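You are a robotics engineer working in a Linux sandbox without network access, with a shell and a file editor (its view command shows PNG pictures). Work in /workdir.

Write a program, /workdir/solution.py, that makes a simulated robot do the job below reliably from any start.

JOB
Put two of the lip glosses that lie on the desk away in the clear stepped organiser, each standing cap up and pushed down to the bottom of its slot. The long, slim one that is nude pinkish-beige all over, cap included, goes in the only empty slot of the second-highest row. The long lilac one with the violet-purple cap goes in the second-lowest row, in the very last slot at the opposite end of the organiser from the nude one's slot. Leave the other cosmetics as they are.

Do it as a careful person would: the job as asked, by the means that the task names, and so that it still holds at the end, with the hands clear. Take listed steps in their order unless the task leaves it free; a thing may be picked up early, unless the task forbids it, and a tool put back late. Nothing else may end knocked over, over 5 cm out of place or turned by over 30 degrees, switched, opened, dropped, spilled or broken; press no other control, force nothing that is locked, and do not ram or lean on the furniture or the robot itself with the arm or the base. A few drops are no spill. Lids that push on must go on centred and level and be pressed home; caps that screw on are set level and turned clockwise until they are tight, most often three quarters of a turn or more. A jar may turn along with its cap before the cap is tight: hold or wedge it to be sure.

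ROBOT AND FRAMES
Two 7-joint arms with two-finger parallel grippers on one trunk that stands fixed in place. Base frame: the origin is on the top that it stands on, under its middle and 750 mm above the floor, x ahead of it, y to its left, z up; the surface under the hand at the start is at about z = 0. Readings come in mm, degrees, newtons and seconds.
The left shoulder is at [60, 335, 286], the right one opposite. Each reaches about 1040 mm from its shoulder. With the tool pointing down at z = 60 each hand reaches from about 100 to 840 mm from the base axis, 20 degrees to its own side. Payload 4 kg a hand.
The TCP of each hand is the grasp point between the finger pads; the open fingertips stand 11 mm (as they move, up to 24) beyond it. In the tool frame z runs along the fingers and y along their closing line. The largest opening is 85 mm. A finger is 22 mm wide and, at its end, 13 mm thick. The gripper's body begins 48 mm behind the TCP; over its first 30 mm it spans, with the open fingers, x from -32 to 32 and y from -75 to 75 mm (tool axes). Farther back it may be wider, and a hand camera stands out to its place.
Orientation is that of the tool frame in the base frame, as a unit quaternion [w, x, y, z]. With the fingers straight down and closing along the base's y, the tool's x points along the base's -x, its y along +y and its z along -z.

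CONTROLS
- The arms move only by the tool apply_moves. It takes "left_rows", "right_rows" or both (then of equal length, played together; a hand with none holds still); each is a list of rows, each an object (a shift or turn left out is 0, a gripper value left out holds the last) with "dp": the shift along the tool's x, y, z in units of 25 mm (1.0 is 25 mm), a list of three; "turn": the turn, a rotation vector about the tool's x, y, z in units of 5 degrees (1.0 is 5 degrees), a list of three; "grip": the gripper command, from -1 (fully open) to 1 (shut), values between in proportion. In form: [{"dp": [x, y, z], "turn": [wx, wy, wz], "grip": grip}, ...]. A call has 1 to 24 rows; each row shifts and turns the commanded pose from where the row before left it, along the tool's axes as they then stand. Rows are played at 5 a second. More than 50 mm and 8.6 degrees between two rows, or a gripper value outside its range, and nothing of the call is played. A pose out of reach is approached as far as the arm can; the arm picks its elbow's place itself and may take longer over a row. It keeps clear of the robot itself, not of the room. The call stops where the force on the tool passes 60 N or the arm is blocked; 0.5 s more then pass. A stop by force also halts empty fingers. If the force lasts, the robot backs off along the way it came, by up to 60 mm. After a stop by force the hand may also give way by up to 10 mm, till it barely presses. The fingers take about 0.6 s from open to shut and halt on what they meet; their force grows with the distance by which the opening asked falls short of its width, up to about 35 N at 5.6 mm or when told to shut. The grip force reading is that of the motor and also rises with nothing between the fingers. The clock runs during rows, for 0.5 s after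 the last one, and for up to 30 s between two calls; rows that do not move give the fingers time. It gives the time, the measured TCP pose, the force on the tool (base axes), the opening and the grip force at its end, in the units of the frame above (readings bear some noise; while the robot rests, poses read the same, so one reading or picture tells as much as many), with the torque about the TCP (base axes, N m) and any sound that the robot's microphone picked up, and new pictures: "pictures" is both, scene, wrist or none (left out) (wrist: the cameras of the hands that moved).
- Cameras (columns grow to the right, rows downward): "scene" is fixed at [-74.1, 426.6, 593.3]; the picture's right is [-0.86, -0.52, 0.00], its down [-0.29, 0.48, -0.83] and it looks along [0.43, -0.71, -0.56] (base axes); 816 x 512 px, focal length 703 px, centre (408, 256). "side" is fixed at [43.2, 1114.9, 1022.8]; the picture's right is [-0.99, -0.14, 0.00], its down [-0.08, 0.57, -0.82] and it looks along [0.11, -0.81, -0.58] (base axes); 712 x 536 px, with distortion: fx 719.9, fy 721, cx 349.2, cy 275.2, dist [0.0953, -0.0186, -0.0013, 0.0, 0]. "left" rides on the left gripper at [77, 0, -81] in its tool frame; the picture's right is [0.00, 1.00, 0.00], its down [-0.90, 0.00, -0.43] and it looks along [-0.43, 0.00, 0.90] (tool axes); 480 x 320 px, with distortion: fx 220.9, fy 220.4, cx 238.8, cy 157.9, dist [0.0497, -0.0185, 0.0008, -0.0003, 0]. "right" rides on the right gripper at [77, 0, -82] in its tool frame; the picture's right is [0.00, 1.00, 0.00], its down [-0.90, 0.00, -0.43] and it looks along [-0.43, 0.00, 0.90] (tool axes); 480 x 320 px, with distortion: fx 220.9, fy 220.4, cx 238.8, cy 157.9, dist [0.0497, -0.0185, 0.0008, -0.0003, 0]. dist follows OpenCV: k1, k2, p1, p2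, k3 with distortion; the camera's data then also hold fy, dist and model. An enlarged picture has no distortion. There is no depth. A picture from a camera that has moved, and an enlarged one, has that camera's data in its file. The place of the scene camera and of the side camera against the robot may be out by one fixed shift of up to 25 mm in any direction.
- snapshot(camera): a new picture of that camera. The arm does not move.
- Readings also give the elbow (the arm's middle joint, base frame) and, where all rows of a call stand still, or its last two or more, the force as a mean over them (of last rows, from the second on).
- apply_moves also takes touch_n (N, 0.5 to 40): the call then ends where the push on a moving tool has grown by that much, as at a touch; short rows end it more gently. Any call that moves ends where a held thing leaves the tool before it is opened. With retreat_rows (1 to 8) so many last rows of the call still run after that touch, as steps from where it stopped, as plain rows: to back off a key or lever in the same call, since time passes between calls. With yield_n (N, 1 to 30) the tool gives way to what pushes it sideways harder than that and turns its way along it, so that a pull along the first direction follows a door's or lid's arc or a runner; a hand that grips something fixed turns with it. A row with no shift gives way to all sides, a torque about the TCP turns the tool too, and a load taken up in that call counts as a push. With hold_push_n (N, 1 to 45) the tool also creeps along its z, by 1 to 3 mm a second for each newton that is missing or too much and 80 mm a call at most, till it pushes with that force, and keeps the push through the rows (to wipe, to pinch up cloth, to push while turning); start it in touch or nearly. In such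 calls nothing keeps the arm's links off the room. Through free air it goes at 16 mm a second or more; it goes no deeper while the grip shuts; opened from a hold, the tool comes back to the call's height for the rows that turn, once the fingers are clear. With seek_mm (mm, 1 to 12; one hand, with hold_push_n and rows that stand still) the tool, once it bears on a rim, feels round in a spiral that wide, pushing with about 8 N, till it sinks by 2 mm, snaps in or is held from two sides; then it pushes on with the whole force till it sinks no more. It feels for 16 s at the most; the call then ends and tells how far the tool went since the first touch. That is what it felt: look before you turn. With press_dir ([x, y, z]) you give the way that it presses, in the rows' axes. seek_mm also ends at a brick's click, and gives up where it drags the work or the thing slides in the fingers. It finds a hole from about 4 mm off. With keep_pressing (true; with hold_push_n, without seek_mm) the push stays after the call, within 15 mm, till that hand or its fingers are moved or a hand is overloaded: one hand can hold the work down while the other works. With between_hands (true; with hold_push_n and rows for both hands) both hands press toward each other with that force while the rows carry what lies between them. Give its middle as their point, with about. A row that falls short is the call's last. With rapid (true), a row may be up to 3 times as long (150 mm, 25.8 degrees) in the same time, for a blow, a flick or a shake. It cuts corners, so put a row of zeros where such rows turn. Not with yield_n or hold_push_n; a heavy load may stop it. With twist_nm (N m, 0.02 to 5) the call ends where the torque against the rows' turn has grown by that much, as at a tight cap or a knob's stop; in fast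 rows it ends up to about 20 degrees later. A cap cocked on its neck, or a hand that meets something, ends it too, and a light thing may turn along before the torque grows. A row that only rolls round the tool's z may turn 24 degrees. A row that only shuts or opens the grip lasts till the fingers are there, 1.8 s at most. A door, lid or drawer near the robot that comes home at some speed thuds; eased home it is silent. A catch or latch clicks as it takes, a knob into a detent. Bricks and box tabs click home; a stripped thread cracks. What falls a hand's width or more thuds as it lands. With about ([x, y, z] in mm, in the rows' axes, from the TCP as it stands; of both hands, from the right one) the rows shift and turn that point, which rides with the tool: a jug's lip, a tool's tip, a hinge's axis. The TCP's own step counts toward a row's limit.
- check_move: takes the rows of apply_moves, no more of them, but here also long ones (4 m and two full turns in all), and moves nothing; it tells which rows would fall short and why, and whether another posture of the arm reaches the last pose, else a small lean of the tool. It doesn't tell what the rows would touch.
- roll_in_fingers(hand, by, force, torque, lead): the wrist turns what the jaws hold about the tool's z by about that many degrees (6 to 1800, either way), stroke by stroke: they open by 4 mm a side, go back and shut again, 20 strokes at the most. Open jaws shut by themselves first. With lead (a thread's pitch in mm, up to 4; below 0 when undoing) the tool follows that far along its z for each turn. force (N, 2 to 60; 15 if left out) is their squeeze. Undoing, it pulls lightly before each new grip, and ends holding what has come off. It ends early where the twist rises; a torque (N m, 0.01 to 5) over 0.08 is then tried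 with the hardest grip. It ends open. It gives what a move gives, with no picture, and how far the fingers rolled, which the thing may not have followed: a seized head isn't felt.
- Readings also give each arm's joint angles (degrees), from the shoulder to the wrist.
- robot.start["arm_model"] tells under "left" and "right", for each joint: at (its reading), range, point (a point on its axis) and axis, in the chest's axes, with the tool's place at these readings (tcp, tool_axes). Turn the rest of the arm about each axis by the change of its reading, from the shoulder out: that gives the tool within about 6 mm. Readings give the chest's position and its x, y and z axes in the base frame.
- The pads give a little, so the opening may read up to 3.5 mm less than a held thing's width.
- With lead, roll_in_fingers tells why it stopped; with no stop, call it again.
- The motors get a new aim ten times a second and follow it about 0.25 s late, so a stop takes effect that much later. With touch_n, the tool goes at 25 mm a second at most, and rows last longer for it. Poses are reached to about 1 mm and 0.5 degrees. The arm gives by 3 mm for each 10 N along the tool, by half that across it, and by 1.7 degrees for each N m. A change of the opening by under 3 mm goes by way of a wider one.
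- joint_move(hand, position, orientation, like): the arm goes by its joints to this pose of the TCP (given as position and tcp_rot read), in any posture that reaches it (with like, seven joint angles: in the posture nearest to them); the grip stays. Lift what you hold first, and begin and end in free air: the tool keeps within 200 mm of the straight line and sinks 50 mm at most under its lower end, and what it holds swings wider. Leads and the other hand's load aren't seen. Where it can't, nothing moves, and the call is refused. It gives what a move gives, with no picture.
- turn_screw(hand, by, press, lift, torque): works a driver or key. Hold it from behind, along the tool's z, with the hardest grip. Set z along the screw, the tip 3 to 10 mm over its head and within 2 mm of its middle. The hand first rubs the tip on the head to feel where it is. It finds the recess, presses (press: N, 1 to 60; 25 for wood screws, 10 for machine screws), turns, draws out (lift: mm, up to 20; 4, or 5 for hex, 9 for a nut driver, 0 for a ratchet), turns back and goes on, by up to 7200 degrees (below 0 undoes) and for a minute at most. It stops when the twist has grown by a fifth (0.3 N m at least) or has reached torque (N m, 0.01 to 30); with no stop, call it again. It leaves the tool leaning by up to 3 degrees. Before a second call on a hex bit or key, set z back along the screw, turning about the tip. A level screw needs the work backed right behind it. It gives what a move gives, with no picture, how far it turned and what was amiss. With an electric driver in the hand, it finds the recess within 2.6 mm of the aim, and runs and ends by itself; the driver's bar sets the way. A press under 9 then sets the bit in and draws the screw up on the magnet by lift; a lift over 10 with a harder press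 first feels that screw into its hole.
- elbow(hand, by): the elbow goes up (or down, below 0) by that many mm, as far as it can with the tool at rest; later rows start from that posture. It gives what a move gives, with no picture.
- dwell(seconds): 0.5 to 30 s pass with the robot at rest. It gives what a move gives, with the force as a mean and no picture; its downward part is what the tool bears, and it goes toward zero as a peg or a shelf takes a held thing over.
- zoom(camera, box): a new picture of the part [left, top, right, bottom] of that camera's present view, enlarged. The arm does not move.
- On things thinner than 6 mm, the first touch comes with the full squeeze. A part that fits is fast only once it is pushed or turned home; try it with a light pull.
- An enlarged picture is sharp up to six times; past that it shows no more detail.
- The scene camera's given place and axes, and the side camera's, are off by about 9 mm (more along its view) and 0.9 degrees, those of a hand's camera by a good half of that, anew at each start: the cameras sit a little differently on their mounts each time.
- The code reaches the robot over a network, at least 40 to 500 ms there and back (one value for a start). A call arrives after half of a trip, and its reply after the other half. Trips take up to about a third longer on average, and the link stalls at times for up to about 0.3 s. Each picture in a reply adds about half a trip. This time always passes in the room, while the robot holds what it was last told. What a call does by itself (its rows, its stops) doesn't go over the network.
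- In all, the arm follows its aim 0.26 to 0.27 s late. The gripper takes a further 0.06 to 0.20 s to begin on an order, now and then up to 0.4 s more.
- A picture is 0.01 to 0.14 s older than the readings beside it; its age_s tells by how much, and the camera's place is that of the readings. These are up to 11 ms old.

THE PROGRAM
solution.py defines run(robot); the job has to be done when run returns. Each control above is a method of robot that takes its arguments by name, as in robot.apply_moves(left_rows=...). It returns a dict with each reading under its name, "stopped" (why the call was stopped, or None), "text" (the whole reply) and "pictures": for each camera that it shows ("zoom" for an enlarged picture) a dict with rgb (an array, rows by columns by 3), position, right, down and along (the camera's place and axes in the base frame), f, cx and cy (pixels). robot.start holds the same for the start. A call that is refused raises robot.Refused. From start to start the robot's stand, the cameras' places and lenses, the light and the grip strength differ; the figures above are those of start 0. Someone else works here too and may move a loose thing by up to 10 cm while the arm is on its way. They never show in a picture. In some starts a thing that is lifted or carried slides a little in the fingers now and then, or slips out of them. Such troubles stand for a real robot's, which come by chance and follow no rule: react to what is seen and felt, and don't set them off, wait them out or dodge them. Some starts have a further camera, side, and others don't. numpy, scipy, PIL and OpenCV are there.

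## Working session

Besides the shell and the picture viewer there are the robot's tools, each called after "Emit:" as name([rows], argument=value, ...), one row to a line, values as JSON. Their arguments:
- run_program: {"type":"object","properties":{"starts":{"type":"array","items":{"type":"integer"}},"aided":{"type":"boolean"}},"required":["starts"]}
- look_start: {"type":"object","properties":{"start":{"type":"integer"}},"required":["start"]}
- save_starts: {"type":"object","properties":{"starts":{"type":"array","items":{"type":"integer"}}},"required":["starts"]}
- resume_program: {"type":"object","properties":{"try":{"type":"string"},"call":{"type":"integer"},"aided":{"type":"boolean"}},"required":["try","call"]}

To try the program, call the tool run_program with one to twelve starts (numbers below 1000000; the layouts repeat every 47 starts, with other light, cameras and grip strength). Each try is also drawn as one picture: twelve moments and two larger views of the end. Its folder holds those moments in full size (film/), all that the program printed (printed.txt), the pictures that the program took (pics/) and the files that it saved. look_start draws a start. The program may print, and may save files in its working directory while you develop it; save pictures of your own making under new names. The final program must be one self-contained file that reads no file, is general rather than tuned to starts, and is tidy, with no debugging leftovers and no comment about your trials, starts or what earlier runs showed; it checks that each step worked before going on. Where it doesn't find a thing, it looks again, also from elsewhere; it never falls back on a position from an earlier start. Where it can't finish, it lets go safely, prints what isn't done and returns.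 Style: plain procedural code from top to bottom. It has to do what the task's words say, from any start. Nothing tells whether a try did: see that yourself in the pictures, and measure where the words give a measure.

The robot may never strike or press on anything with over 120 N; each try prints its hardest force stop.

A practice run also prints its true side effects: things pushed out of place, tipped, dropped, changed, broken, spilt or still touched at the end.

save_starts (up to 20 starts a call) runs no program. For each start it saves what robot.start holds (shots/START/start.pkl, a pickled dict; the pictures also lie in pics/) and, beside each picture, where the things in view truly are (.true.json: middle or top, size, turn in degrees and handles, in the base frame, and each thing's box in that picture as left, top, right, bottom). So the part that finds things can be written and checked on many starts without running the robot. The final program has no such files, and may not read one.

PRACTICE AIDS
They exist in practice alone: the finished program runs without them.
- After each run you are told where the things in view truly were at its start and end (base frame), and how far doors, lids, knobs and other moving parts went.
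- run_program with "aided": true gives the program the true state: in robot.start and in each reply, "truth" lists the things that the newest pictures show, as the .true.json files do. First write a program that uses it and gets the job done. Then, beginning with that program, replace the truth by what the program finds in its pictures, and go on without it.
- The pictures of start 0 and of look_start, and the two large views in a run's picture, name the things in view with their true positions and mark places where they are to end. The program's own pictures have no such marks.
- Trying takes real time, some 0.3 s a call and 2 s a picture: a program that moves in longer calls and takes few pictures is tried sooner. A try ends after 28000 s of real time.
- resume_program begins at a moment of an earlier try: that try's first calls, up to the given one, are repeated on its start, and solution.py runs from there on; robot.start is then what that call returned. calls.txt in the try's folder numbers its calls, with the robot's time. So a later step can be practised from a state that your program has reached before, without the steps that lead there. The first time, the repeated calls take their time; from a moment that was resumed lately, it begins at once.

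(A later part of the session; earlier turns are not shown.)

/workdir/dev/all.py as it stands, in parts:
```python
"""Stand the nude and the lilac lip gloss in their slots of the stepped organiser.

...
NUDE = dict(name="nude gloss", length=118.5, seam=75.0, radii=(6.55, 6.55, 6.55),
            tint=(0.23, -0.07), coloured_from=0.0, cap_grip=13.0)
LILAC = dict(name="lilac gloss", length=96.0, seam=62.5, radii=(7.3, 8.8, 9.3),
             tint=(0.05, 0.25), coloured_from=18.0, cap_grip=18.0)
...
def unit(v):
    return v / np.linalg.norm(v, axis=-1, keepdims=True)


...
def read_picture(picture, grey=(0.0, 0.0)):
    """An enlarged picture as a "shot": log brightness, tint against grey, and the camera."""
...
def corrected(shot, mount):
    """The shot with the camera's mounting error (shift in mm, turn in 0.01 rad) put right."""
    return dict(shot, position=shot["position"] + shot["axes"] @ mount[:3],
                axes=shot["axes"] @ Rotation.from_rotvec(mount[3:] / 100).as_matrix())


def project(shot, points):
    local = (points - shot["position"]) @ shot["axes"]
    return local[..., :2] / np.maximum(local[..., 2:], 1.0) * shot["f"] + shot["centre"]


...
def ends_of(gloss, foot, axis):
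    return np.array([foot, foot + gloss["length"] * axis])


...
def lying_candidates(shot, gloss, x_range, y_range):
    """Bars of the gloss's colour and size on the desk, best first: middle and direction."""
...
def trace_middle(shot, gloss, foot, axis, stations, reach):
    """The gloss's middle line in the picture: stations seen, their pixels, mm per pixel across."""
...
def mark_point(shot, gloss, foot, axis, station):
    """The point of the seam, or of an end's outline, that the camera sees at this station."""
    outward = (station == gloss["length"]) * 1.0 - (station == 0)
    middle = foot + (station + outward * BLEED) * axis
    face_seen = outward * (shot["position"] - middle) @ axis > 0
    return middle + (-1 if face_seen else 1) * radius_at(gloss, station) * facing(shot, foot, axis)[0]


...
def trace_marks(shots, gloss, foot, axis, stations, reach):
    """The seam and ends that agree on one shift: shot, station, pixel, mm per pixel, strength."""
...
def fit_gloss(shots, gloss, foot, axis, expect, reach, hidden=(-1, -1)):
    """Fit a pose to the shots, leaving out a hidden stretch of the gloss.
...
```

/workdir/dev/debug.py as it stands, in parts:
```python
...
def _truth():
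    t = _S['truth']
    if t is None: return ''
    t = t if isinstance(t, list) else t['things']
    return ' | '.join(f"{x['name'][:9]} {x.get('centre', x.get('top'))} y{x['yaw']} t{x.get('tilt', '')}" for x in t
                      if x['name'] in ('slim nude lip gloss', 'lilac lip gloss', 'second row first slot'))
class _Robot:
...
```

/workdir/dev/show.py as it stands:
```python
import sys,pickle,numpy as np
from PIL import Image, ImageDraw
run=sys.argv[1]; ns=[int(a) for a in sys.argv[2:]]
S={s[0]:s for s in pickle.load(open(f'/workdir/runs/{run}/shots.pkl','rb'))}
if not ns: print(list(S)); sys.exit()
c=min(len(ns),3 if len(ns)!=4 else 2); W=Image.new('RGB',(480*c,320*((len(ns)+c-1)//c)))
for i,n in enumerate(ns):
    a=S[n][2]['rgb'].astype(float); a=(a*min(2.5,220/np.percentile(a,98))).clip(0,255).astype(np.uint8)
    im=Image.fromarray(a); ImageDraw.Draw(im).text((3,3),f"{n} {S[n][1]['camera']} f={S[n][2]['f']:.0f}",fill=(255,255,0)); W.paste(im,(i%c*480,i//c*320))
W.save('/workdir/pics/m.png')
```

```bash
cd /workdir && cat dev/p3_gloss.py; cat dev/t_p2.py; cat dev/build.sh
```

```text
# ---------------------------------------------------------------- the glosses
# A gloss's pose is the middle of its foot and the unit axis from there to the cap.

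def radius_at(gloss, along):
    return np.interp(along, (0, gloss["seam"], gloss["length"]), gloss["radii"])


def ends_of(gloss, foot, axis):
    return np.array([foot, foot + gloss["length"] * axis])


def likeness(shot, gloss):
    """Per pixel, 0 to 1: how near its tint is to the gloss's, or to a somewhat deeper one."""
    if gloss["name"] not in shot:
        tint = np.float32(gloss["tint"])
        nearest = np.clip(shot["tint"] @ tint / (tint @ tint), 1.0, 1.4)[..., None] * tint
        shot[gloss["name"]] = np.exp(-((shot["tint"] - nearest) ** 2).sum(axis=2) / (2 * 0.085 ** 2))
    return shot[gloss["name"]]


def lying_candidates(shot, gloss, x_range, y_range):
    """Bars of the gloss's colour and size on the desk, best first: middle and direction."""
    step, radius = 1.5, gloss["radii"][1]
    half = (gloss["length"] - gloss["coloured_from"]) / 2
    grid = floor_grid(x_range, y_range, step, radius)
    like = np.nan_to_num(sample(cv2.blur(likeness(shot, gloss), (2, 2), anchor=(0, 0)), project(shot, grid) - 0.5))
    offsets = floor_grid((-75, 76), (-75, 76), step, 0.0)
    best, best_heading = np.zeros(like.shape), np.zeros(like.shape)
    for angle in range(0, 180, 4):
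        along, across = np.abs(offsets @ level(angle)), np.abs(offsets @ level(angle + 90))
        inside = (along < half) & (across < 0.7 * radius)
        beside = (along < half) & (across > radius + 3) & (across < radius + 8)
        beyond = (along > half + 2) & (along < half + 12) & (across < 0.7 * radius)
        kernel = inside / inside.sum() - 0.8 * beside / beside.sum() - 0.2 * beyond / beyond.sum()
        score = cv2.filter2D(like, -1, kernel.astype(np.float32), borderType=cv2.BORDER_CONSTANT)
        best_heading[score > best] = angle
        best = np.maximum(best, score)
    found = []
    while best.max() > 0.3 and len(found) < 3:
        i, j = np.unravel_index(best.argmax(), best.shape)
        found.append((grid[i, j], level(best_heading[i, j])))
        best[np.linalg.norm(grid - grid[i, j], axis=2) < half] = 0
    return found


def facing(shot, foot, axis):
    """Unit vectors square to the axis: toward the camera, and across the view."""
    offset = shot["position"] - foot
    toward = unit(offset - (offset @ axis) * axis)
    return toward, np.cross(axis, toward)


def trace_middle(shot, gloss, foot, axis, stations, reach):
    """The gloss's middle line in the picture: stations seen, their pixels, mm per pixel across."""
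    across = facing(shot, foot, axis)[1]
    offsets = np.arange(-reach - 16, reach + 16.01, 0.2)
    centres = foot + stations[:, None] * axis
    points = centres[:, None] + offsets[:, None] * across
    like, light = (np.mean([sample(image, project(shot, points + k * axis)) for k in (-1.5, 0, 1.5)], axis=0)
                   for image in (likeness(shot, gloss), shot["light"]))
    like = np.nan_to_num(like)
    edge = np.abs(np.nan_to_num(gaussian_filter1d(light, 1.5, axis=1, order=1))) * 5
    shifts = np.flatnonzero(np.abs(offsets) <= reach)
    seen, found = [], []
    for n, radius in enumerate(radius_at(gloss, stations)):
        r = int(round(radius / 0.2))
        total = np.concatenate([[0], np.cumsum(like[n])])
        inside = (total[shifts + r + 1] - total[shifts - r]) / (2 * r + 1)
        around = (total[shifts + r + 16] - total[shifts - r - 15] - inside * (2 * r + 1)) / 30
        sides = np.minimum(edge[n, shifts - r], 0.3) + np.minimum(edge[n, shifts + r], 0.3)
        best = (inside - 0.7 * around + 0.25 * sides).argmax()
        if inside[best] - 0.7 * around[best] > 0.25:
            seen.append(n)
            found.append(points[n, shifts[best]])
    if not seen:
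        return stations[:0], np.zeros((0, 2)), np.zeros((0, 2))
    pixels = project(shot, np.array(found))
    normal = unit(project(shot, np.array(found) + axis) - pixels)[:, ::-1] * (1, -1)
    per_mm = ((project(shot, np.array(found) + across) - pixels) * normal).sum(axis=1)
    return stations[seen], pixels, normal / per_mm[:, None]


def mark_point(shot, gloss, foot, axis, station):
    """The point of the seam, or of an end's outline, that the camera sees at this station."""
    outward = (station == gloss["length"]) * 1.0 - (station == 0)
    middle = foot + (station + outward * BLEED) * axis
    face_seen = outward * (shot["position"] - middle) @ axis > 0
    return middle + (-1 if face_seen else 1) * radius_at(gloss, station) * facing(shot, foot, axis)[0]


def mark_strength(shot, gloss, foot, axis, station, shifts):
    """For each shift along the axis, how clearly the seam or an end shows there; 1 is clear."""
    point = mark_point(shot, gloss, foot, axis, station)
    pixel_size = 1 / np.linalg.norm(project(shot, point + axis) - project(shot, point))
    band = np.arange(-2.5, 2.6, 0.5)[:, None] * facing(shot, foot, axis)[1]
    like = likeness(shot, gloss)

    def profile(image, offset):
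        values = sample(image, project(shot, point + (shifts + offset)[:, None, None] * axis + band))
        return gaussian_filter1d(values.mean(axis=1), 2.0, mode="nearest")

    gap = max(1.5, 3 * pixel_size)
    if station == gloss["seam"]:
        before, after = (profile(shot["light"], offset) - profile(shot["light"], 0) for offset in (-gap, gap))
        line = np.maximum(np.minimum(before, after), np.minimum(-before, -after))
        return np.nan_to_num(line / 0.1 * (np.minimum(profile(like, -gap), profile(like, gap)) > 0.25))
    steps = [profile(like, -k * gap) - profile(like, k * gap) for k in (0.3, 0.8, 1.5, 2.2)]
    return np.nan_to_num(np.mean(steps, axis=0) / 0.6 * (1 if station else -1))


def trace_marks(shots, gloss, foot, axis, stations, reach):
    """The seam and ends that agree on one shift: shot, station, pixel, mm per pixel, strength."""
    shifts = np.arange(-reach, reach + 0.01, 0.1)
    pairs = list(product(shots, stations))
    strengths = np.array([mark_strength(shot, gloss, foot, axis, station, shifts) for shot, station in pairs])
    agreement = gaussian_filter1d(maximum_filter1d(strengths.clip(0, 1), 15).sum(axis=0), 5.0, mode="nearest")
    strengths *= np.abs(shifts - shifts[agreement.argmax()]) < 2.0
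    marks = []
    for (shot, station), strength in zip(pairs, strengths):
        if strength.max() > 0.4:
            point = mark_point(shot, gloss, foot, axis, station) + shifts[strength.argmax()] * axis
            step = project(shot, point + axis) - project(shot, point)
            marks.append((shot, station, project(shot, point), step / (step @ step), min(strength.max(), 1)))
    return marks


def fit_gloss(shots, gloss, foot, axis, expect, reach, hidden=(-1, -1)):
    """Fit a pose to the shots, leaving out a hidden stretch of the gloss.

    expect(foot, axis) gives the misfits of what is known beforehand. Returns foot, axis,
    the share of the body that is seen as fitted, and how many of its marks are seen.
    """
    stations, mark_stations = (at[(at < hidden[0]) | (at > hidden[1])] for at in (
        np.arange(gloss["coloured_from"] + 5, gloss["length"] - 3, 4.0), np.array([0, gloss["seam"], gloss["length"]])))
    first_foot, first_axis = foot, axis
    sideways = np.array(facing(shots[0], foot, axis))

    def pose(x):
        return first_foot + x[:3], unit(first_axis + x[3:] @ sideways / 100)

    def misfits(x):
        foot, axis = pose(x)
        lines = [((project(shot, foot + at[:, None] * axis) - pixels) * per_pixel).sum(axis=1)
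                 for shot, (at, pixels, per_pixel) in zip(shots, middles)]
        slides = [2 * strength * (project(shot, mark_point(shot, gloss, foot, axis, at)) - pixel) @ per_pixel
                  for shot, at, pixel, per_pixel, strength in marks]
        return np.concatenate(lines), np.concatenate([slides or [x[:3] @ first_axis], expect(foot, axis), x / 30])

    def all_misfits(x):
        lines, others = misfits(x)
        return np.concatenate([lines / (1 + (lines / softness) ** 2) ** 0.35, others])

    x, marks = np.zeros(5), []
    for stage, width in enumerate((reach, 4.0, 2.0)):
        softness = width / 3
        middles = [trace_middle(shot, gloss, *pose(x), stations, width) for shot in shots]
        if stage > 0:
            marks = trace_marks(shots, gloss, *pose(x), mark_stations, reach)
        x = least_squares(all_misfits, x, max_nfev=40).x
    share = (np.abs(misfits(x)[0]) < 1.0).sum() / (len(stations) * len(shots))
    return *pose(x), share, sum(mark[4] for mark in marks)


def fit_lying(shots, gloss, middle, direction):
    """The pose of a gloss on the desk or on other things, its cap's end told by the marks; or None."""
    def heights(foot, axis):
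        return ends_of(gloss, foot, axis)[:, 2] - gloss["radii"][::2]

    to_middle = (gloss["length"] + gloss["coloured_from"]) / 2
    fits = [fit_gloss(shots, gloss, middle - to_middle * axis, axis, lambda *pose: heights(*pose) / 20, 11.0)
            for axis in (direction, -direction)]
    worse, better = sorted(fits, key=lambda fit: fit[3])
    if better[2] < 0.6 or better[3] < worse[3] + 0.5:
        return None
    if heights(*better[:2]).max() < 4:
        better = fit_gloss(shots, gloss, *better[:2], lambda *pose: 5 * heights(*pose), 5.0)
    return better[:2]


def fit_standing(shots, gloss, rack, slots):
    """The pose of the gloss if it stands or leans in one of these slots, else None."""
    leans = floor_grid((-0.6, 0.61), (-0.6, 0.61), 0.06, 1.0).reshape(-1, 3)
    axes = np.tile(unit(leans), (len(slots), 1))
    feet = np.repeat([slot_floor(rack, *slot) for slot in slots], len(leans), axis=0) + 14 * (UP - axes)
    points = feet[:, None] + np.arange(30, gloss["length"] - 3, 5.0)[:, None] * axes[:, None]
    like = [np.nan_to_num(sample(cv2.GaussianBlur(likeness(shot, gloss), (0, 0), 4), project(shot, points)))
            for shot in shots]
    best = np.min(like, axis=0).mean(axis=1).argmax()
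    foot, axis, share, marks = fit_gloss(shots, gloss, feet[best], axes[best],
                                         lambda foot, axis: (foot - feet[best]) / 10, 10.0, (0, 20))
    return (foot, axis) if share > 0.55 and marks > 1.2 and np.linalg.norm(foot - feet[best]) < 16 else None
import pickle,time,sys
exec(open('dev/all.py').read())
from PIL import Image
def load(run):
    S=pickle.load(open(f'runs/{run}/shots.pkl','rb')); cal=[s for s in S if s[0]==-1][-1]
    return {s[0]:corrected(read_picture(s[2],cal[2][s[1]['camera']]),cal[1][s[1]['camera']]) for s in S if s[0]>0},cal[3]
if __name__=='__main__':
    import re
    runs=sys.argv[1:]; W=Image.new('RGB',(min(1500,500*len(runs)),250*((len(runs)+2)//3)))
    for n,run in enumerate(runs):
        S,rack=load(run); bot=SimpleNamespace(rack=rack,blocked=[]); done=set(); out=run
        for m in re.finditer(r'(\d+) +[\d.]+ +> locate = \(shot, \(shot, shot\), \[([^]]*)\], \[([^]]*)\]',open(f'runs/{run}/log.txt').read()):
            k=int(m[1]); foot=np.array(m[2].split(),float); axis=unit(np.array(m[3].split(),float)); q=int(foot[2]>7); g=(NUDE,LILAC)[q]
            if q in done: continue
            done.add(q); ks=sorted(S); sh=[S[ks[ks.index(k)-1]],S[k]]
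            c=lying_candidates(sh[1],g,(foot[0]-120,foot[0]+140),(foot[1]-120,foot[1]+140))[0]; foot,axis=fit_lying(sh,g,*c)
            h,gr=choose_grip(bot,g,sh,foot,axis); ch=(h,*gr); out+=f' | {ch[0]} {ch[1]} {wrapped(ch[2]-heading(axis)):.1f} {ch[3]}'
            mid=foot+axis*g['length']/2
            G=floor_grid((mid[0]-100,mid[0]+100),(mid[1]-100,mid[1]+100),.5,0)
            c=raised(sh,G); l=np.nan_to_num(np.exp(sample(sh[0]['light'],project(sh[0],G+8*UP)))); l*=130/np.median(l[l>0])
            im=np.dstack([l+c*150,l,l]).clip(0,255)
            p,a=grip_pose(g,foot,axis,*gr); T=p+finger_prints(2*radius_at(g,ch[1])+6)@a.T
            ij=np.round((T[:,:2]-G[0,0,:2])/.5).astype(int); im[ij[:,0],ij[:,1]]=(0,255,0)
            i,j=((20,80),(80,110))[q]; W.paste(Image.fromarray(im.astype(np.uint8)[i:i+250,j:j+250]),(n%3*500+q*250,n//3*250))
        print(out)
    W.save('pics/m.png')
#!/bin/bash
# usage: build.sh [debug]
cd /workdir
cat dev/p1_head.py <(echo) dev/p2_rack.py <(echo) dev/p3_gloss.py dev/p4_arms.py dev/p5_plan.py dev/p6_job.py | cat -s | python3 -c "
import sys,re
s=sys.stdin.read()
s=re.sub(r'\n+(\n(?:def |class |# -----))',r'\n\n\1',s)
s=re.sub(r'(# -----[^\n]*\n(?:#[^\n]*\n)*)\n\n',r'\1\n',s)
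print(s.rstrip())" > dev/all.py
cp dev/all.py solution.py
if [ -n "$1" ]; then
echo "WRAP='calibrate find_slots follow_rack view_lying locate measure_held choose_grip choose_spot pick_up lay_down take_from_desk take_from_slot stand_in_slot view_standing seated fit_gloss put_away $2'.split()" >> solution.py
cat dev/debug.py >> solution.py; fi
python3 -m py_compile solution.py && wc -l dev/all.py
```

```bash
cd /workdir && python3 dev/show.py 010_start7 103 105 110
```

```text
(no output)
```

View /workdir/pics/m.png

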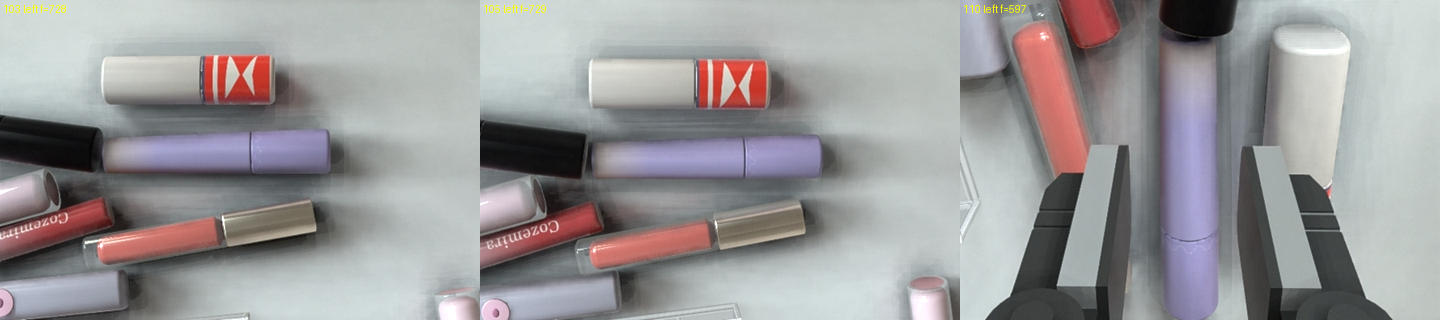

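```bash
cd /workdir && dev/build.sh debug && cat > dev/t_l.py <<'EOF'
import pickle,sys,re,os
exec(open('dev/all.py').read())
np.set_printoptions(precision=2,suppress=True,linewidth=200)
def load(run):
    S=pickle.load(open(f'runs/{run}/shots.pkl','rb')); cal=[s for s in S if s[0]==-1][-1]
    return {s[0]:(corrected(read_picture(s[2],cal[2][s[1]['camera']]),cal[1][s[1]['camera']]),s[4]) for s in S if s[0]>0},cal[3]
def pairs(run):
    S,rack=load(run); ks=sorted(S)
    for m in re.finditer(r'(\d+) +[\d.]+ +> view_lying = \(\(shot, shot\), \[([^]]*)\], \[([^]]*)\]',open(f'runs/{run}/log.txt').read()):
        k=int(m[1]); foot=np.array(m[2].split(),float); axis=unit(np.array(m[3].split(),float))
        t=S[k][1]; t=t if isinstance(t,list) else t['things']
        T={x['name']:x for x in t}
        best=min(((np.linalg.norm(foot+50*axis-np.array(T[n]['centre'])),g,T[n]) for n,g in (('slim nude lip gloss',NUDE),('lilac lip gloss',LILAC)) if n in T),key=lambda a:a[0])
        yield k,[S[ks[ks.index(k)-1]][0],S[k][0]],best[1],best[2],foot,axis
if __name__=='__main__':
    for k,sh,g,T,foot,axis in pairs('010_start7'):
        if g is LILAC: break
    print(T,[s['position'] for s in sh])
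    c=lying_candidates(sh[1],g,(170,360),(0,200))[0]; print(c)
    for w in (0.05,5):
        f,a,s,m=fit_gloss(sh,g,c[0]-57*c[1],c[1],lambda f,a:w*(ends_of(g,f,a)[:,2]-g['radii'][::2]),11.0); print(f,a,s,m)
        st=np.arange(23,93,4.)
        for shot in sh:
            at,px,pp=trace_middle(shot,g,f,a,st,4.0); print(((project(shot,f+at[:,None]*a)-px)*pp).sum(1))
        for shot,at,px,pp,sg in trace_marks(sh,g,f,a,np.array([0,62.5,96]),11): print(at,(project(shot,mark_point(shot,g,f,a,at))-px)@pp,sg)
EOF
python3 dev/t_l.py
```

```text
1061 dev/all.py
{'name': 'lilac lip gloss', 'centre': [266.0, 95.0, 8.0], 'size': [17.0, 17.0, 72.0], 'yaw': -6.0, 'tilt': 89, 'foot_top_z': [-4.0, 20.0]} [array([302.6 , 129.65, 314.19]), array([214.25,  91.54, 310.09])]
(array([267.5, 114. ,   8.8]), array([0.1 , 0.99, 0.  ]))
[260.69  57.5   25.35] [ 0.11  0.96 -0.25] 0.8888888888888888 4
[-0.8 -0.4 -0.4 -0.2 -1.  -0.2 -0.4  0.   0.   0.2  0.4  0.4  0.6  0.8  1.   1.2  1.6  1.6]
[ 0.6  0.8  0.6  0.6  0.2  0.4  0.   0.   0.  -0.2  0.4 -0.2 -0.2 -0.2 -0.2 -0.4 -0.4 -0.6]
62.5 -0.5004308327005449 1
96.0 1.0999379560298754 1
62.5 -0.3004155301779635 1
96.0 -0.2002468971565551 1
[261.65  56.79   7.32] [0.09 1.   0.02] 1.0 4
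[0.2 0.4 0.4 0.2 0.2 0.2 0.2 0.2 0.2 0.2 0.2 0.2 0.2 0.2 0.2 0.2 0.2 0.4]
[-0.8 -0.8 -0.8 -0.8 -0.8 -0.8  0.  -0.6 -0.2  0.2 -0.6 -0.2 -0.4 -0.2 -0.2 -0.4 -0.4  0. ]
62.5 -1.398907027733674 1
96.0 1.4001845707119045 1
62.5 -1.4005785385125114 1
96.0 1.399903994843632 1
```

```bash
cd /workdir && python3 - <<'EOF'
s=open('dev/p3_gloss.py').read()
old=s[s.index("        slides = [2 * strength"):s.index("    def all_misfits")]
new='''        slides = [(strength, (project(shot, mark_point(shot, gloss, foot, axis, at)) - pixel) @ per_pixel)
                  for shot, at, pixel, per_pixel, strength in marks]
        slide = sum(strength * offset for strength, offset in slides) if marks else x[:3] @ first_axis
        return np.concatenate(lines), np.concatenate([[slide], expect(foot, axis), x / 30])

'''
s=s.replace(old,new)
open('dev/p3_gloss.py','w').write(s)
EOF
dev/build.sh debug; cat > dev/t_l2.py <<'EOF'
import sys; sys.path.insert(0,'dev')
from t_l import *
from multiprocessing import Pool
def job(run):
    out=[]
    for k,sh,g,T,foot,axis in pairs(run):
        mid=foot+axis*(g['length']+g['coloured_from'])/2
        c=lying_candidates(sh[1],g,mid[0]+np.array([-90,90]),mid[1]+np.array([-90,90]))[0]
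        d=c[1]*np.sign(c[1]@axis); H=lambda f,a:ends_of(g,f,a)[:,2]-g['radii'][::2]
        f,a,s,m=fit_gloss(sh,g,c[0]-(g['length']+g['coloured_from'])/2*d,d,lambda f,a:H(f,a)/20,11.0)
        f2,a2,s2,m2=fit_gloss(sh,g,f,a,lambda f,a:H(f,a)*5,5.0)
        res={}
        for shot,at,px,pp,sg in trace_marks(sh,g,f2,a2,np.array([0,g['seam'],g['length']]),11): res.setdefault(at,[]).append(-(project(shot,mark_point(shot,g,f2,a2,at))-px)@pp)
        off=np.array(T['centre'])-f2
        out.append(f"{g['name'][:2]} {run:12s} {k:3d} H {H(f,a).round(1)} share {s:.2f} {s2:.2f} m {m:.1f} truth z {T['centre'][2]} along {off@a2:.1f} side {np.cross(a2,off)[2]:.1f} marks "+' '.join(f"{k:.0f}:{np.mean(v):.1f}" for k,v in res.items()))
    return out
runs=sys.argv[1:]
with Pool(8) as p: R=sum(p.map(job,runs),[])
print('\n'.join(sorted(R)))
EOF
python3 dev/t_l2.py 010_start7 010_start8 010_start9 010_start10 010_start11 010_start12 009_start{1,2,3,4,5,6} | cut -c1-150
```

```text
1062 dev/all.py
li 009_start3   141 H [1.  1.3] share 1.00 1.00 m 4.0 truth z 8.0 along 36.7 side -0.5 marks 62:1.3 96:-1.3
li 009_start3   161 H [0.3 0.1] share 1.00 1.00 m 4.0 truth z 8.0 along 36.6 side -0.5 marks 62:1.3 96:-1.3
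li 009_start4   100 H [-0.2  0.5] share 1.00 1.00 m 5.4 truth z 8.0 along 37.0 side -1.3 marks 0:-0.5 62:1.6 96:-1.3
li 009_start4   117 H [1.1 2.2] share 1.00 1.00 m 5.4 truth z 8.0 along 36.9 side -1.5 marks 0:-0.1 62:1.6 96:-1.4
li 009_start4   137 H [1.5 0.6] share 1.00 1.00 m 4.0 truth z 8.0 along 38.5 side -1.4 marks 62:1.4 96:-1.4
li 009_start5   103 H [-0.3  0.5] share 1.00 1.00 m 4.0 truth z 8.0 along 37.8 side 0.2 marks 62:1.4 96:-1.4
li 009_start5   121 H [ 0.1 -0.5] share 1.00 1.00 m 4.0 truth z 8.0 along 37.8 side -0.0 marks 62:1.3 96:-1.4
li 009_start5   142 H [1.8 1.9] share 1.00 1.00 m 3.8 truth z 8.0 along 37.0 side 0.4 marks 62:1.3 96:-1.4
li 009_start5   163 H [2.1 1.5] share 1.00 1.00 m 3.9 truth z 8.0 along 36.5 side 1.0 marks 62:1.3 96:-1.4
li 009_start5   182 H [-0.9  0.2] share 1.00 1.00 m 3.9 truth z 8.0 along 36.9 side 0.3 marks 62:1.3 96:-1.4
li 009_start6   143 H [1.4 0.1] share 1.00 1.00 m 4.0 truth z 8.0 along 37.8 side -1.5 marks 62:1.3 96:-1.3
li 009_start6   160 H [ 0.6 -0.2] share 1.00 1.00 m 4.0 truth z 8.0 along 37.7 side -1.2 marks 62:1.3 96:-1.3
li 009_start6   180 H [1.5 0.2] share 1.00 1.00 m 4.0 truth z 8.0 along 37.0 side -0.6 marks 62:1.2 96:-1.3
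li 010_start10  104 H [ 3.4 -1. ] share 1.00 1.00 m 4.0 truth z 8.0 along 36.4 side -0.1 marks 62:1.4 96:-1.4
li 010_start10  131 H [ 3.3 -0.1] share 1.00 1.00 m 4.0 truth z 8.0 along 36.5 side -0.1 marks 62:1.4 96:-1.4
li 010_start10  157 H [1.5 1.2] share 0.97 0.97 m 4.0 truth z 8.0 along 36.4 side 0.3 marks 62:1.4 96:-1.4
li 010_start10  185 H [3.3 0.4] share 1.00 1.00 m 4.0 truth z 8.0 along 35.9 side 0.4 marks 62:1.4 96:-1.4
li 010_start10  207 H [2.3 2. ] share 1.00 1.00 m 3.8 truth z 8.0 along 37.5 side -0.9 marks 62:1.3 96:-1.4
li 010_start10  237 H [1.4 1.2] share 1.00 1.00 m 3.9 truth z 8.0 along 37.0 side -1.0 marks 62:1.3 96:-1.4
li 010_start10  257 H [0.5 0.5] share 1.00 1.00 m 3.9 truth z 8.0 along 36.8 side -0.9 marks 62:1.3 96:-1.3
li 010_start10  285 H [-0.  -0.6] share 1.00 1.00 m 4.0 truth z 8.0 along 37.3 side -0.3 marks 62:1.3 96:-1.3
li 010_start11  103 H [1.6 1.2] share 1.00 1.00 m 4.8 truth z 8.0 along 38.3 side -0.2 marks 0:-0.7 62:1.5 96:-1.3
li 010_start11  129 H [0.1 2. ] share 0.92 0.89 m 4.8 truth z 8.0 along 38.5 side 0.2 marks 0:-0.9 62:1.5 96:-1.2
li 010_start11  148 H [0.8 0.8] share 1.00 1.00 m 4.0 truth z 8.0 along 36.8 side 0.2 marks 62:1.3 96:-1.4
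li 010_start12  102 H [ 1.7 -1.5] share 1.00 1.00 m 4.6 truth z 8.0 along 37.1 side -0.0 marks 0:-0.7 62:1.4 96:-1.2
li 010_start12  125 H [1.4 0.5] share 1.00 1.00 m 4.0 truth z 8.0 along 37.4 side -0.3 marks 62:1.3 96:-1.3
li 010_start12  153 H [-0.1 -0.6] share 1.00 1.00 m 4.0 truth z 8.0 along 36.6 side -0.6 marks 62:1.3 96:-1.3
li 010_start12  172 H [-0.5 -0.2] share 1.00 1.00 m 4.0 truth z 8.0 along 36.8 side -0.5 marks 62:1.4 96:-1.4
li 010_start12  200 H [0.4 0.9] share 1.00 1.00 m 4.0 truth z 8.0 along 37.1 side 0.2 marks 62:1.3 96:-1.4
li 010_start12  227 H [1.8 1.2] share 1.00 1.00 m 4.0 truth z 8.0 along 36.8 side -0.5 marks 62:1.4 96:-1.3
li 010_start12  246 H [0.5 0.5] share 1.00 1.00 m 4.0 truth z 8.0 along 37.7 side -0.5 marks 62:1.4 96:-1.3
li 010_start12  273 H [1.1 1.1] share 1.00 1.00 m 4.0 truth z 8.0 along 37.1 side -0.5 marks 62:1.3 96:-1.3
li 010_start12  292 H [0.7 0.4] share 1.00 1.00 m 4.0 truth z 8.0 along 37.0 side -0.4 marks 62:1.3 96:-1.4
li 010_start12  320 H [0.8 1. ] share 1.00 1.00 m 4.0 truth z 8.0 along 37.3 side -0.6 marks 62:1.3 96:-1.4
li 010_start12  341 H [1.5 1.7] share 1.00 1.00 m 4.0 truth z 8.0 along 37.3 side 0.3 marks 62:1.3 96:-1.4
li 010_start12  368 H [ 0.2 -0.3] share 1.00 1.00 m 4.0 truth z 8.0 along 37.4 side -0.0 marks 62:1.3 96:-1.4
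li 010_start12  388 H [0.8 0.6] share 1.00 1.00 m 4.0 truth z 8.0 along 37.5 side 0.3 marks 62:1.3 96:-1.3
li 010_start7   105 H [6.2 0.6] share 1.00 1.00 m 4.0 truth z 8.0 along 38.4 side -0.8 marks 62:1.4 96:-1.4
li 010_start7   132 H [-0.5  0.8] share 1.00 1.00 m 4.0 truth z 8.0 along 38.3 side -1.0 marks 62:1.3 96:-1.3
li 010_start7   158 H [0.2 1.1] share 1.00 1.00 m 4.0 truth z 8.0 along 38.5 side -0.1 marks 62:1.3 96:-1.4
li 010_start7   185 H [0.6 0.9] share 1.00 1.00 m 4.0 truth z 8.0 along 38.2 side -0.7 marks 62:1.4 96:-1.4
li 010_start7   206 H [1.8 0.9] share 1.00 1.00 m 3.9 truth z 8.0 along 37.4 side 0.3 marks 62:1.4 96:-1.3
li 010_start7   234 H [1.  0.4] share 1.00 1.00 m 4.0 truth z 8.0 along 38.0 side 1.0 marks 62:1.4 96:-1.3
li 010_start7   253 H [-0.2  0.2] share 1.00 1.00 m 4.0 truth z 8.0 along 38.0 side 1.1 marks 62:1.3 96:-1.3
li 010_start8   122 H [1.8 0.9] share 1.00 1.00 m 4.5 truth z 8.0 along 36.1 side -0.2 marks 0:-1.1 62:1.3 96:-1.1
li 010_start9   107 H [ 4.3 -0.9] share 1.00 1.00 m 4.0 truth z 8.0 along 37.5 side -1.1 marks 62:1.4 96:-1.4
li 010_start9   134 H [0.5 0.5] share 1.00 1.00 m 4.0 truth z 8.0 along 37.2 side -1.3 marks 62:1.3 96:-1.3
li 010_start9   160 H [ 1.3 -0.5] share 1.00 1.00 m 4.0 truth z 8.0 along 37.2 side -1.3 marks 62:1.3 96:-1.4
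li 010_start9   187 H [0.9 0.8] share 1.00 1.00 m 4.0 truth z 8.0 along 37.1 side -0.8 marks 62:1.4 96:-1.3
li 010_start9   215 H [3. 1.] share 1.00 1.00 m 4.0 truth z 8.0 along 37.4 side -0.6 marks 62:1.4 96:-1.4
li 010_start9   242 H [5.3 1.6] share 1.00 0.97 m 4.0 truth z 8.0 along 36.9 side -0.4 marks 62:1.3 96:-1.4
li 010_start9   271 H [0.3 1.6] share 1.00 1.00 m 4.0 truth z 8.0 along 37.1 side -1.1 marks 62:1.4 96:-1.3
li 010_start9   293 H [ 0.7 -0.2] share 1.00 1.00 m 4.0 truth z 8.0 along 38.0 side 0.3 marks 62:1.3 96:-1.4
li 010_start9   322 H [1.2 1.1] share 1.00 1.00 m 4.0 truth z 8.0 along 37.5 side -0.1 marks 62:1.4 96:-1.4
li 010_start9   350 H [2.1 1.9] share 1.00 1.00 m 4.0 truth z 8.0 along 37.3 side 0.2 marks 62:1.3 96:-1.4
nu 009_start1    29 H [0.9 0.7] share 1.00 1.00 m 5.8 truth z 7.0 along 42.6 side 1.3 marks 0:1.7 75:0.0 118:-1.9
nu 009_start1    49 H [0.3 0.5] share 1.00 1.00 m 6.0 truth z 7.0 along 42.4 side 1.3 marks 0:1.9 75:0.2 118:-2.1
nu 009_start2    29 H [0.3 0.4] share 1.00 1.00 m 6.0 truth z 7.0 along 41.8 side -0.3 marks 0:1.9 75:0.1 118:-2.0
nu 009_start2    48 H [0.5 0.9] share 1.00 1.00 m 6.0 truth z 7.0 along 41.9 side -0.5 marks 0:1.9 75:0.1 118:-2.1
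nu 009_start3    29 H [2.1 2. ] share 1.00 1.00 m 6.0 truth z 7.0 along 42.2 side -0.1 marks 0:1.6 75:0.1 118:-1.8
nu 009_start3    49 H [1.7 1.8] share 1.00 1.00 m 6.0 truth z 7.0 along 41.9 side -0.3 marks 0:1.9 75:0.1 118:-2.0
nu 009_start3    70 H [1.  0.8] share 1.00 1.00 m 6.0 truth z 7.0 along 42.0 side -0.5 marks 0:2.0 75:0.0 118:-1.9
nu 009_start3    89 H [2.7 2.8] share 1.00 1.00 m 6.0 truth z 7.0 along 42.2 side -0.8 marks 0:1.9 75:0.2 118:-2.0
nu 009_start4    29 H [0.6 0.3] share 1.00 1.00 m 6.0 truth z 7.0 along 43.1 side -1.0 marks 0:1.8 75:0.2 118:-1.9
nu 009_start4    47 H [1.8 1.7] share 1.00 1.00 m 6.0 truth z 7.0 along 43.0 side -1.5 marks 0:1.9 75:0.2 118:-2.0
nu 009_start5    29 H [2.2 2.1] share 1.00 1.00 m 6.0 truth z 7.0 along 41.7 side 0.7 marks 0:1.8 75:0.2 118:-2.0
nu 009_start5    48 H [1.  1.5] share 1.00 1.00 m 6.0 truth z 7.0 along 41.5 side 0.5 marks 0:1.8 75:0.2 118:-1.9
nu 009_start6    29 H [0.8 2.4] share 0.98 0.98 m 6.0 truth z 7.0 along 43.3 side 0.1 marks 0:1.8 75:0.2 118:-1.9
nu 009_start6    48 H [0.2 0.2] share 1.00 1.00 m 6.0 truth z 7.0 along 42.9 side -0.1 marks 0:1.9 75:0.2 118:-2.1
nu 009_start6    70 H [0.3 1. ] share 1.00 1.00 m 6.0 truth z 7.0 along 42.8 side -0.4 marks 0:1.8 75:0.3 118:-2.0
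nu 009_start6    89 H [-2.7  0.4] share 1.00 1.00 m 6.0 truth z 7.0 along 43.8 side -0.4 marks 0:1.8 75:0.2 118:-2.0
nu 010_start10   29 H [1.5 1.1] share 1.00 1.00 m 6.0 truth z 7.0 along 42.3 side -0.9 marks 0:1.8 75:0.2 118:-1.9
nu 010_start10   48 H [1.8 2.3] share 1.00 1.00 m 5.9 truth z 7.0 along 42.6 side -1.2 marks 0:1.8 75:0.1 118:-1.9
nu 010_start11   29 H [-0.9  1.4] share 0.96 0.98 m 6.0 truth z 7.0 along 42.5 side 0.8 marks 0:1.9 75:0.2 118:-1.9
nu 010_start11   49 H [1.8 1.8] share 1.00 1.00 m 6.0 truth z 7.0 along 43.0 side 0.4 marks 0:1.9 75:0.2 118:-2.1
nu 010_start12   29 H [0.6 1.6] share 0.98 0.98 m 6.0 truth z 7.0 along 42.4 side -0.0 marks 0:1.7 75:0.0 118:-1.8
nu 010_start12   48 H [2.2 2.6] share 1.00 1.00 m 6.0 truth z 7.0 along 42.5 side -0.3 marks 0:1.9 75:0.2 118:-2.1
nu 010_start7    29 H [1.5 1.4] share 1.00 1.00 m 6.0 truth z 7.0 along 42.9 side 0.6 marks 0:1.8 75:0.2 118:-1.9
nu 010_start7    49 H [0.3 0.4] share 1.00 1.00 m 6.0 truth z 7.0 along 42.9 side 0.3 marks 0:1.9 75:0.2 118:-2.0
nu 010_start8    43 H [1.1 1.4] share 1.00 1.00 m 6.0 truth z 7.0 along 42.4 side -0.8 marks 0:1.8 75:0.1 118:-1.9
nu 010_start8    64 H [2.  1.8] share 1.00 1.00 m 6.0 truth z 7.0 along 42.3 side -0.8 marks 0:1.9 75:0.1 118:-1.9
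nu 010_start9    29 H [0.5 0.5] share 1.00 1.00 m 5.6 truth z 7.0 along 42.4 side 0.1 marks 0:1.7 75:-0.0 118:-1.9
nu 010_start9    49 H [2.5 2.3] share 1.00 1.00 m 6.0 truth z 7.0 along 42.7 side 0.0 marks 0:1.9 75:0.2 118:-2.1
```

```bash
cd /workdir && cat > dev/t_h.py <<'EOF'
import sys; sys.path.insert(0,'dev')
from t_l import *
from multiprocessing import Pool
def job(run):
    S,rack=load(run); ks=sorted(S); out=[]
    for m in re.finditer(r'(\d+) +[\d.]+ +> fit_gloss = \(\[([^]]*)\], \[([^]]*)\][^\n]*\n *\d+ +[\d.]+ +> (measure_held|view_standing)',open(f'runs/{run}/log.txt').read()):
        k=int(m[1]); foot=np.array(m[2].split(),float); axis=unit(np.array(m[3].split(),float))
        t=S[k][1]; t=t if isinstance(t,list) else t['things']; T={x['name']:x for x in t}
        d,g,T,c=min(((np.linalg.norm(foot+c*axis-np.array(T[n]['centre'])),g,T[n],c) for n,g,c in (('slim nude lip gloss',NUDE,42),('lilac lip gloss',LILAC,36)) if n in T),key=lambda a:a[0])
        if d>8: continue
        al=(np.array(T['centre'])-foot)@axis; f2=foot+(al-c)*axis
        sh=[S[ks[ks.index(k)-1]][0],S[k][0]]
        r=' '.join(f"{int(shot is sh[1])}/{at:.0f}:{-(project(shot,mark_point(shot,g,f2,axis,at))-px)@pp:.1f}({sg:.1f})" for shot,at,px,pp,sg in trace_marks(sh,g,f2,axis,np.array([0,g['seam'],g['length']]),8))
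        out.append(f"{g['name'][:2]} {m[4][:6]} {'up' if axis[2]>.9 else 'of'} {run:12s} err {al-c:.1f} {r}")
    return out
with Pool(8) as p: R=sum(p.map(job,sys.argv[1:]),[])
print('\n'.join(sorted(R)))
EOF
python3 dev/t_h.py 010_start7 010_start8 010_start9 010_start10 010_start11 010_start12 009_start{3,4,5} | cut -c1-150
```

```text
li measur of 009_start3   err 1.2 0/62:-0.1(1.0) 0/96:-1.6(1.0) 1/96:-2.0(1.0)
li measur of 009_start4   err 0.8 0/62:0.2(1.0) 0/96:-1.3(1.0) 1/96:-2.8(1.0)
li measur of 009_start5   err -0.5 0/62:1.1(1.0) 0/96:-0.2(1.0) 1/62:0.5(1.0)
li measur of 010_start10  err 0.3 0/62:0.5(1.0) 0/96:-1.4(0.7) 1/96:-0.3(1.0)
li measur of 010_start12  err 2.1 0/62:-0.7(1.0) 0/96:-2.8(1.0) 1/62:-0.4(1.0) 1/96:-3.2(0.6)
li measur of 010_start7   err -0.4 0/62:1.1(1.0) 0/96:-0.9(0.8) 1/62:1.1(1.0) 1/96:-1.6(1.0)
li measur up 009_start3   err -1.1 1/62:1.0(1.0)
li measur up 009_start4   err -1.1 0/62:1.4(0.6) 1/62:0.9(1.0)
li measur up 009_start5   err -1.6 1/62:1.6(1.0)
li measur up 010_start10  err -0.6 1/62:0.7(1.0)
li measur up 010_start12  err -0.6 1/62:0.5(1.0)
li measur up 010_start7   err -2.2 0/62:1.9(0.5) 1/62:2.3(1.0)
li view_s up 010_start10  err -1.0 0/0:2.8(0.8) 0/62:1.8(1.0) 0/96:-1.2(1.0) 1/62:0.7(0.5) 1/96:-1.2(1.0)
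li view_s up 010_start12  err 3.6 0/96:-3.5(1.0) 1/96:-3.7(1.0)
li view_s up 010_start7   err -0.8 0/0:2.8(0.9) 0/62:1.8(1.0) 0/96:-1.2(1.0) 1/62:0.5(0.9) 1/96:-1.2(1.0)
nu measur of 009_start3   err 0.5 0/0:-0.4(1.0) 0/75:0.4(1.0) 0/118:-2.1(1.0) 1/0:-0.5(0.8) 1/75:0.7(0.8) 1/118:-1.4(1.0)
nu measur of 009_start4   err -0.8 0/0:1.0(1.0) 0/75:0.9(1.0) 0/118:-1.0(0.7) 1/0:0.5(0.9) 1/75:2.1(0.8) 1/118:-0.2(1.0)
nu measur of 009_start5   err 0.3 0/0:0.0(1.0) 0/75:1.1(1.0) 0/118:-1.3(1.0) 1/0:0.5(0.9) 1/75:0.3(1.0) 1/118:-2.0(1.0)
nu measur of 010_start10  err 1.0 0/0:-0.8(1.0) 0/75:-0.2(1.0) 0/118:-1.5(0.9) 1/0:1.2(1.0) 1/75:2.2(1.0) 1/118:-0.6(1.0)
nu measur of 010_start11  err 0.7 0/0:-0.6(1.0) 0/75:0.6(1.0) 0/118:-1.8(1.0) 1/118:-0.9(1.0)
nu measur of 010_start12  err 1.1 0/0:-1.1(0.9) 0/75:0.1(1.0) 0/118:-2.5(1.0) 1/0:-1.4(0.5) 1/75:0.1(0.8) 1/118:-2.1(1.0)
nu measur of 010_start7   err 0.5 0/0:-0.1(1.0) 0/75:0.6(1.0) 0/118:-1.5(1.0) 1/0:-0.3(0.7) 1/75:0.2(1.0) 1/118:-1.9(1.0)
nu measur of 010_start8   err 0.5 0/0:-0.5(1.0) 0/75:0.3(1.0) 0/118:-1.6(1.0) 1/118:-0.4(1.0)
nu measur of 010_start9   err 0.1 0/0:0.0(1.0) 0/75:0.6(1.0) 0/118:-1.7(1.0) 1/0:2.2(0.7) 1/75:1.3(1.0) 1/118:-1.6(1.0)
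nu measur up 009_start3   err -1.0 0/0:2.6(1.0) 0/118:0.2(0.8) 1/75:0.8(1.0)
nu measur up 009_start4   err -1.7 0/0:1.9(1.0) 0/75:2.4(0.7) 0/118:-0.3(0.7) 1/0:2.1(0.4) 1/75:1.3(1.0)
nu measur up 009_start5   err -2.0 0/0:2.1(1.0) 0/75:1.3(0.7) 0/118:-0.6(0.4) 1/0:2.9(0.9) 1/75:1.6(1.0)
nu measur up 010_start10  err -1.0 0/0:1.2(1.0) 0/75:1.8(0.6) 0/118:-1.1(0.5) 1/0:1.2(0.7) 1/75:0.3(1.0)
nu measur up 010_start11  err -1.7 0/0:1.9(1.0) 0/118:-1.1(0.5) 1/0:2.1(1.0) 1/75:1.2(1.0)
nu measur up 010_start12  err -1.1 0/0:1.2(1.0) 0/75:1.6(0.7) 1/75:0.6(1.0)
nu measur up 010_start7   err -1.4 0/0:1.6(1.0) 0/75:1.1(0.6) 0/118:-1.0(0.4) 1/0:1.9(0.8) 1/75:1.2(1.0)
nu measur up 010_start8   err -1.0 0/0:1.8(1.0) 0/75:1.5(1.0) 1/0:1.2(0.6) 1/75:0.5(1.0)
nu measur up 010_start9   err -0.9 0/0:1.3(1.0) 1/0:1.8(0.5) 1/75:0.6(1.0)
nu view_s up 010_start10  err 0.3 0/0:1.3(1.0) 0/75:1.1(0.7) 0/118:-1.6(1.0) 1/75:0.2(1.0) 1/118:-0.7(0.9)
nu view_s up 010_start11  err -0.5 0/0:-0.6(1.0) 0/75:1.7(0.8) 0/118:-1.0(1.0) 1/75:0.7(1.0) 1/118:-0.1(1.0)
nu view_s up 010_start12  err 0.5 0/0:-0.4(0.8) 0/75:0.7(0.9) 0/118:-1.9(1.0) 1/75:-0.6(0.7) 1/118:-0.8(0.7)
nu view_s up 010_start7   err 0.5 0/0:-2.4(0.7) 0/75:-0.0(1.0) 0/118:-1.8(1.0) 1/75:-0.2(1.0) 1/118:-0.9(1.0)
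nu view_s up 010_start9   err 0.4 0/0:2.9(0.8) 0/75:1.4(0.6) 0/118:-1.1(1.0)
```

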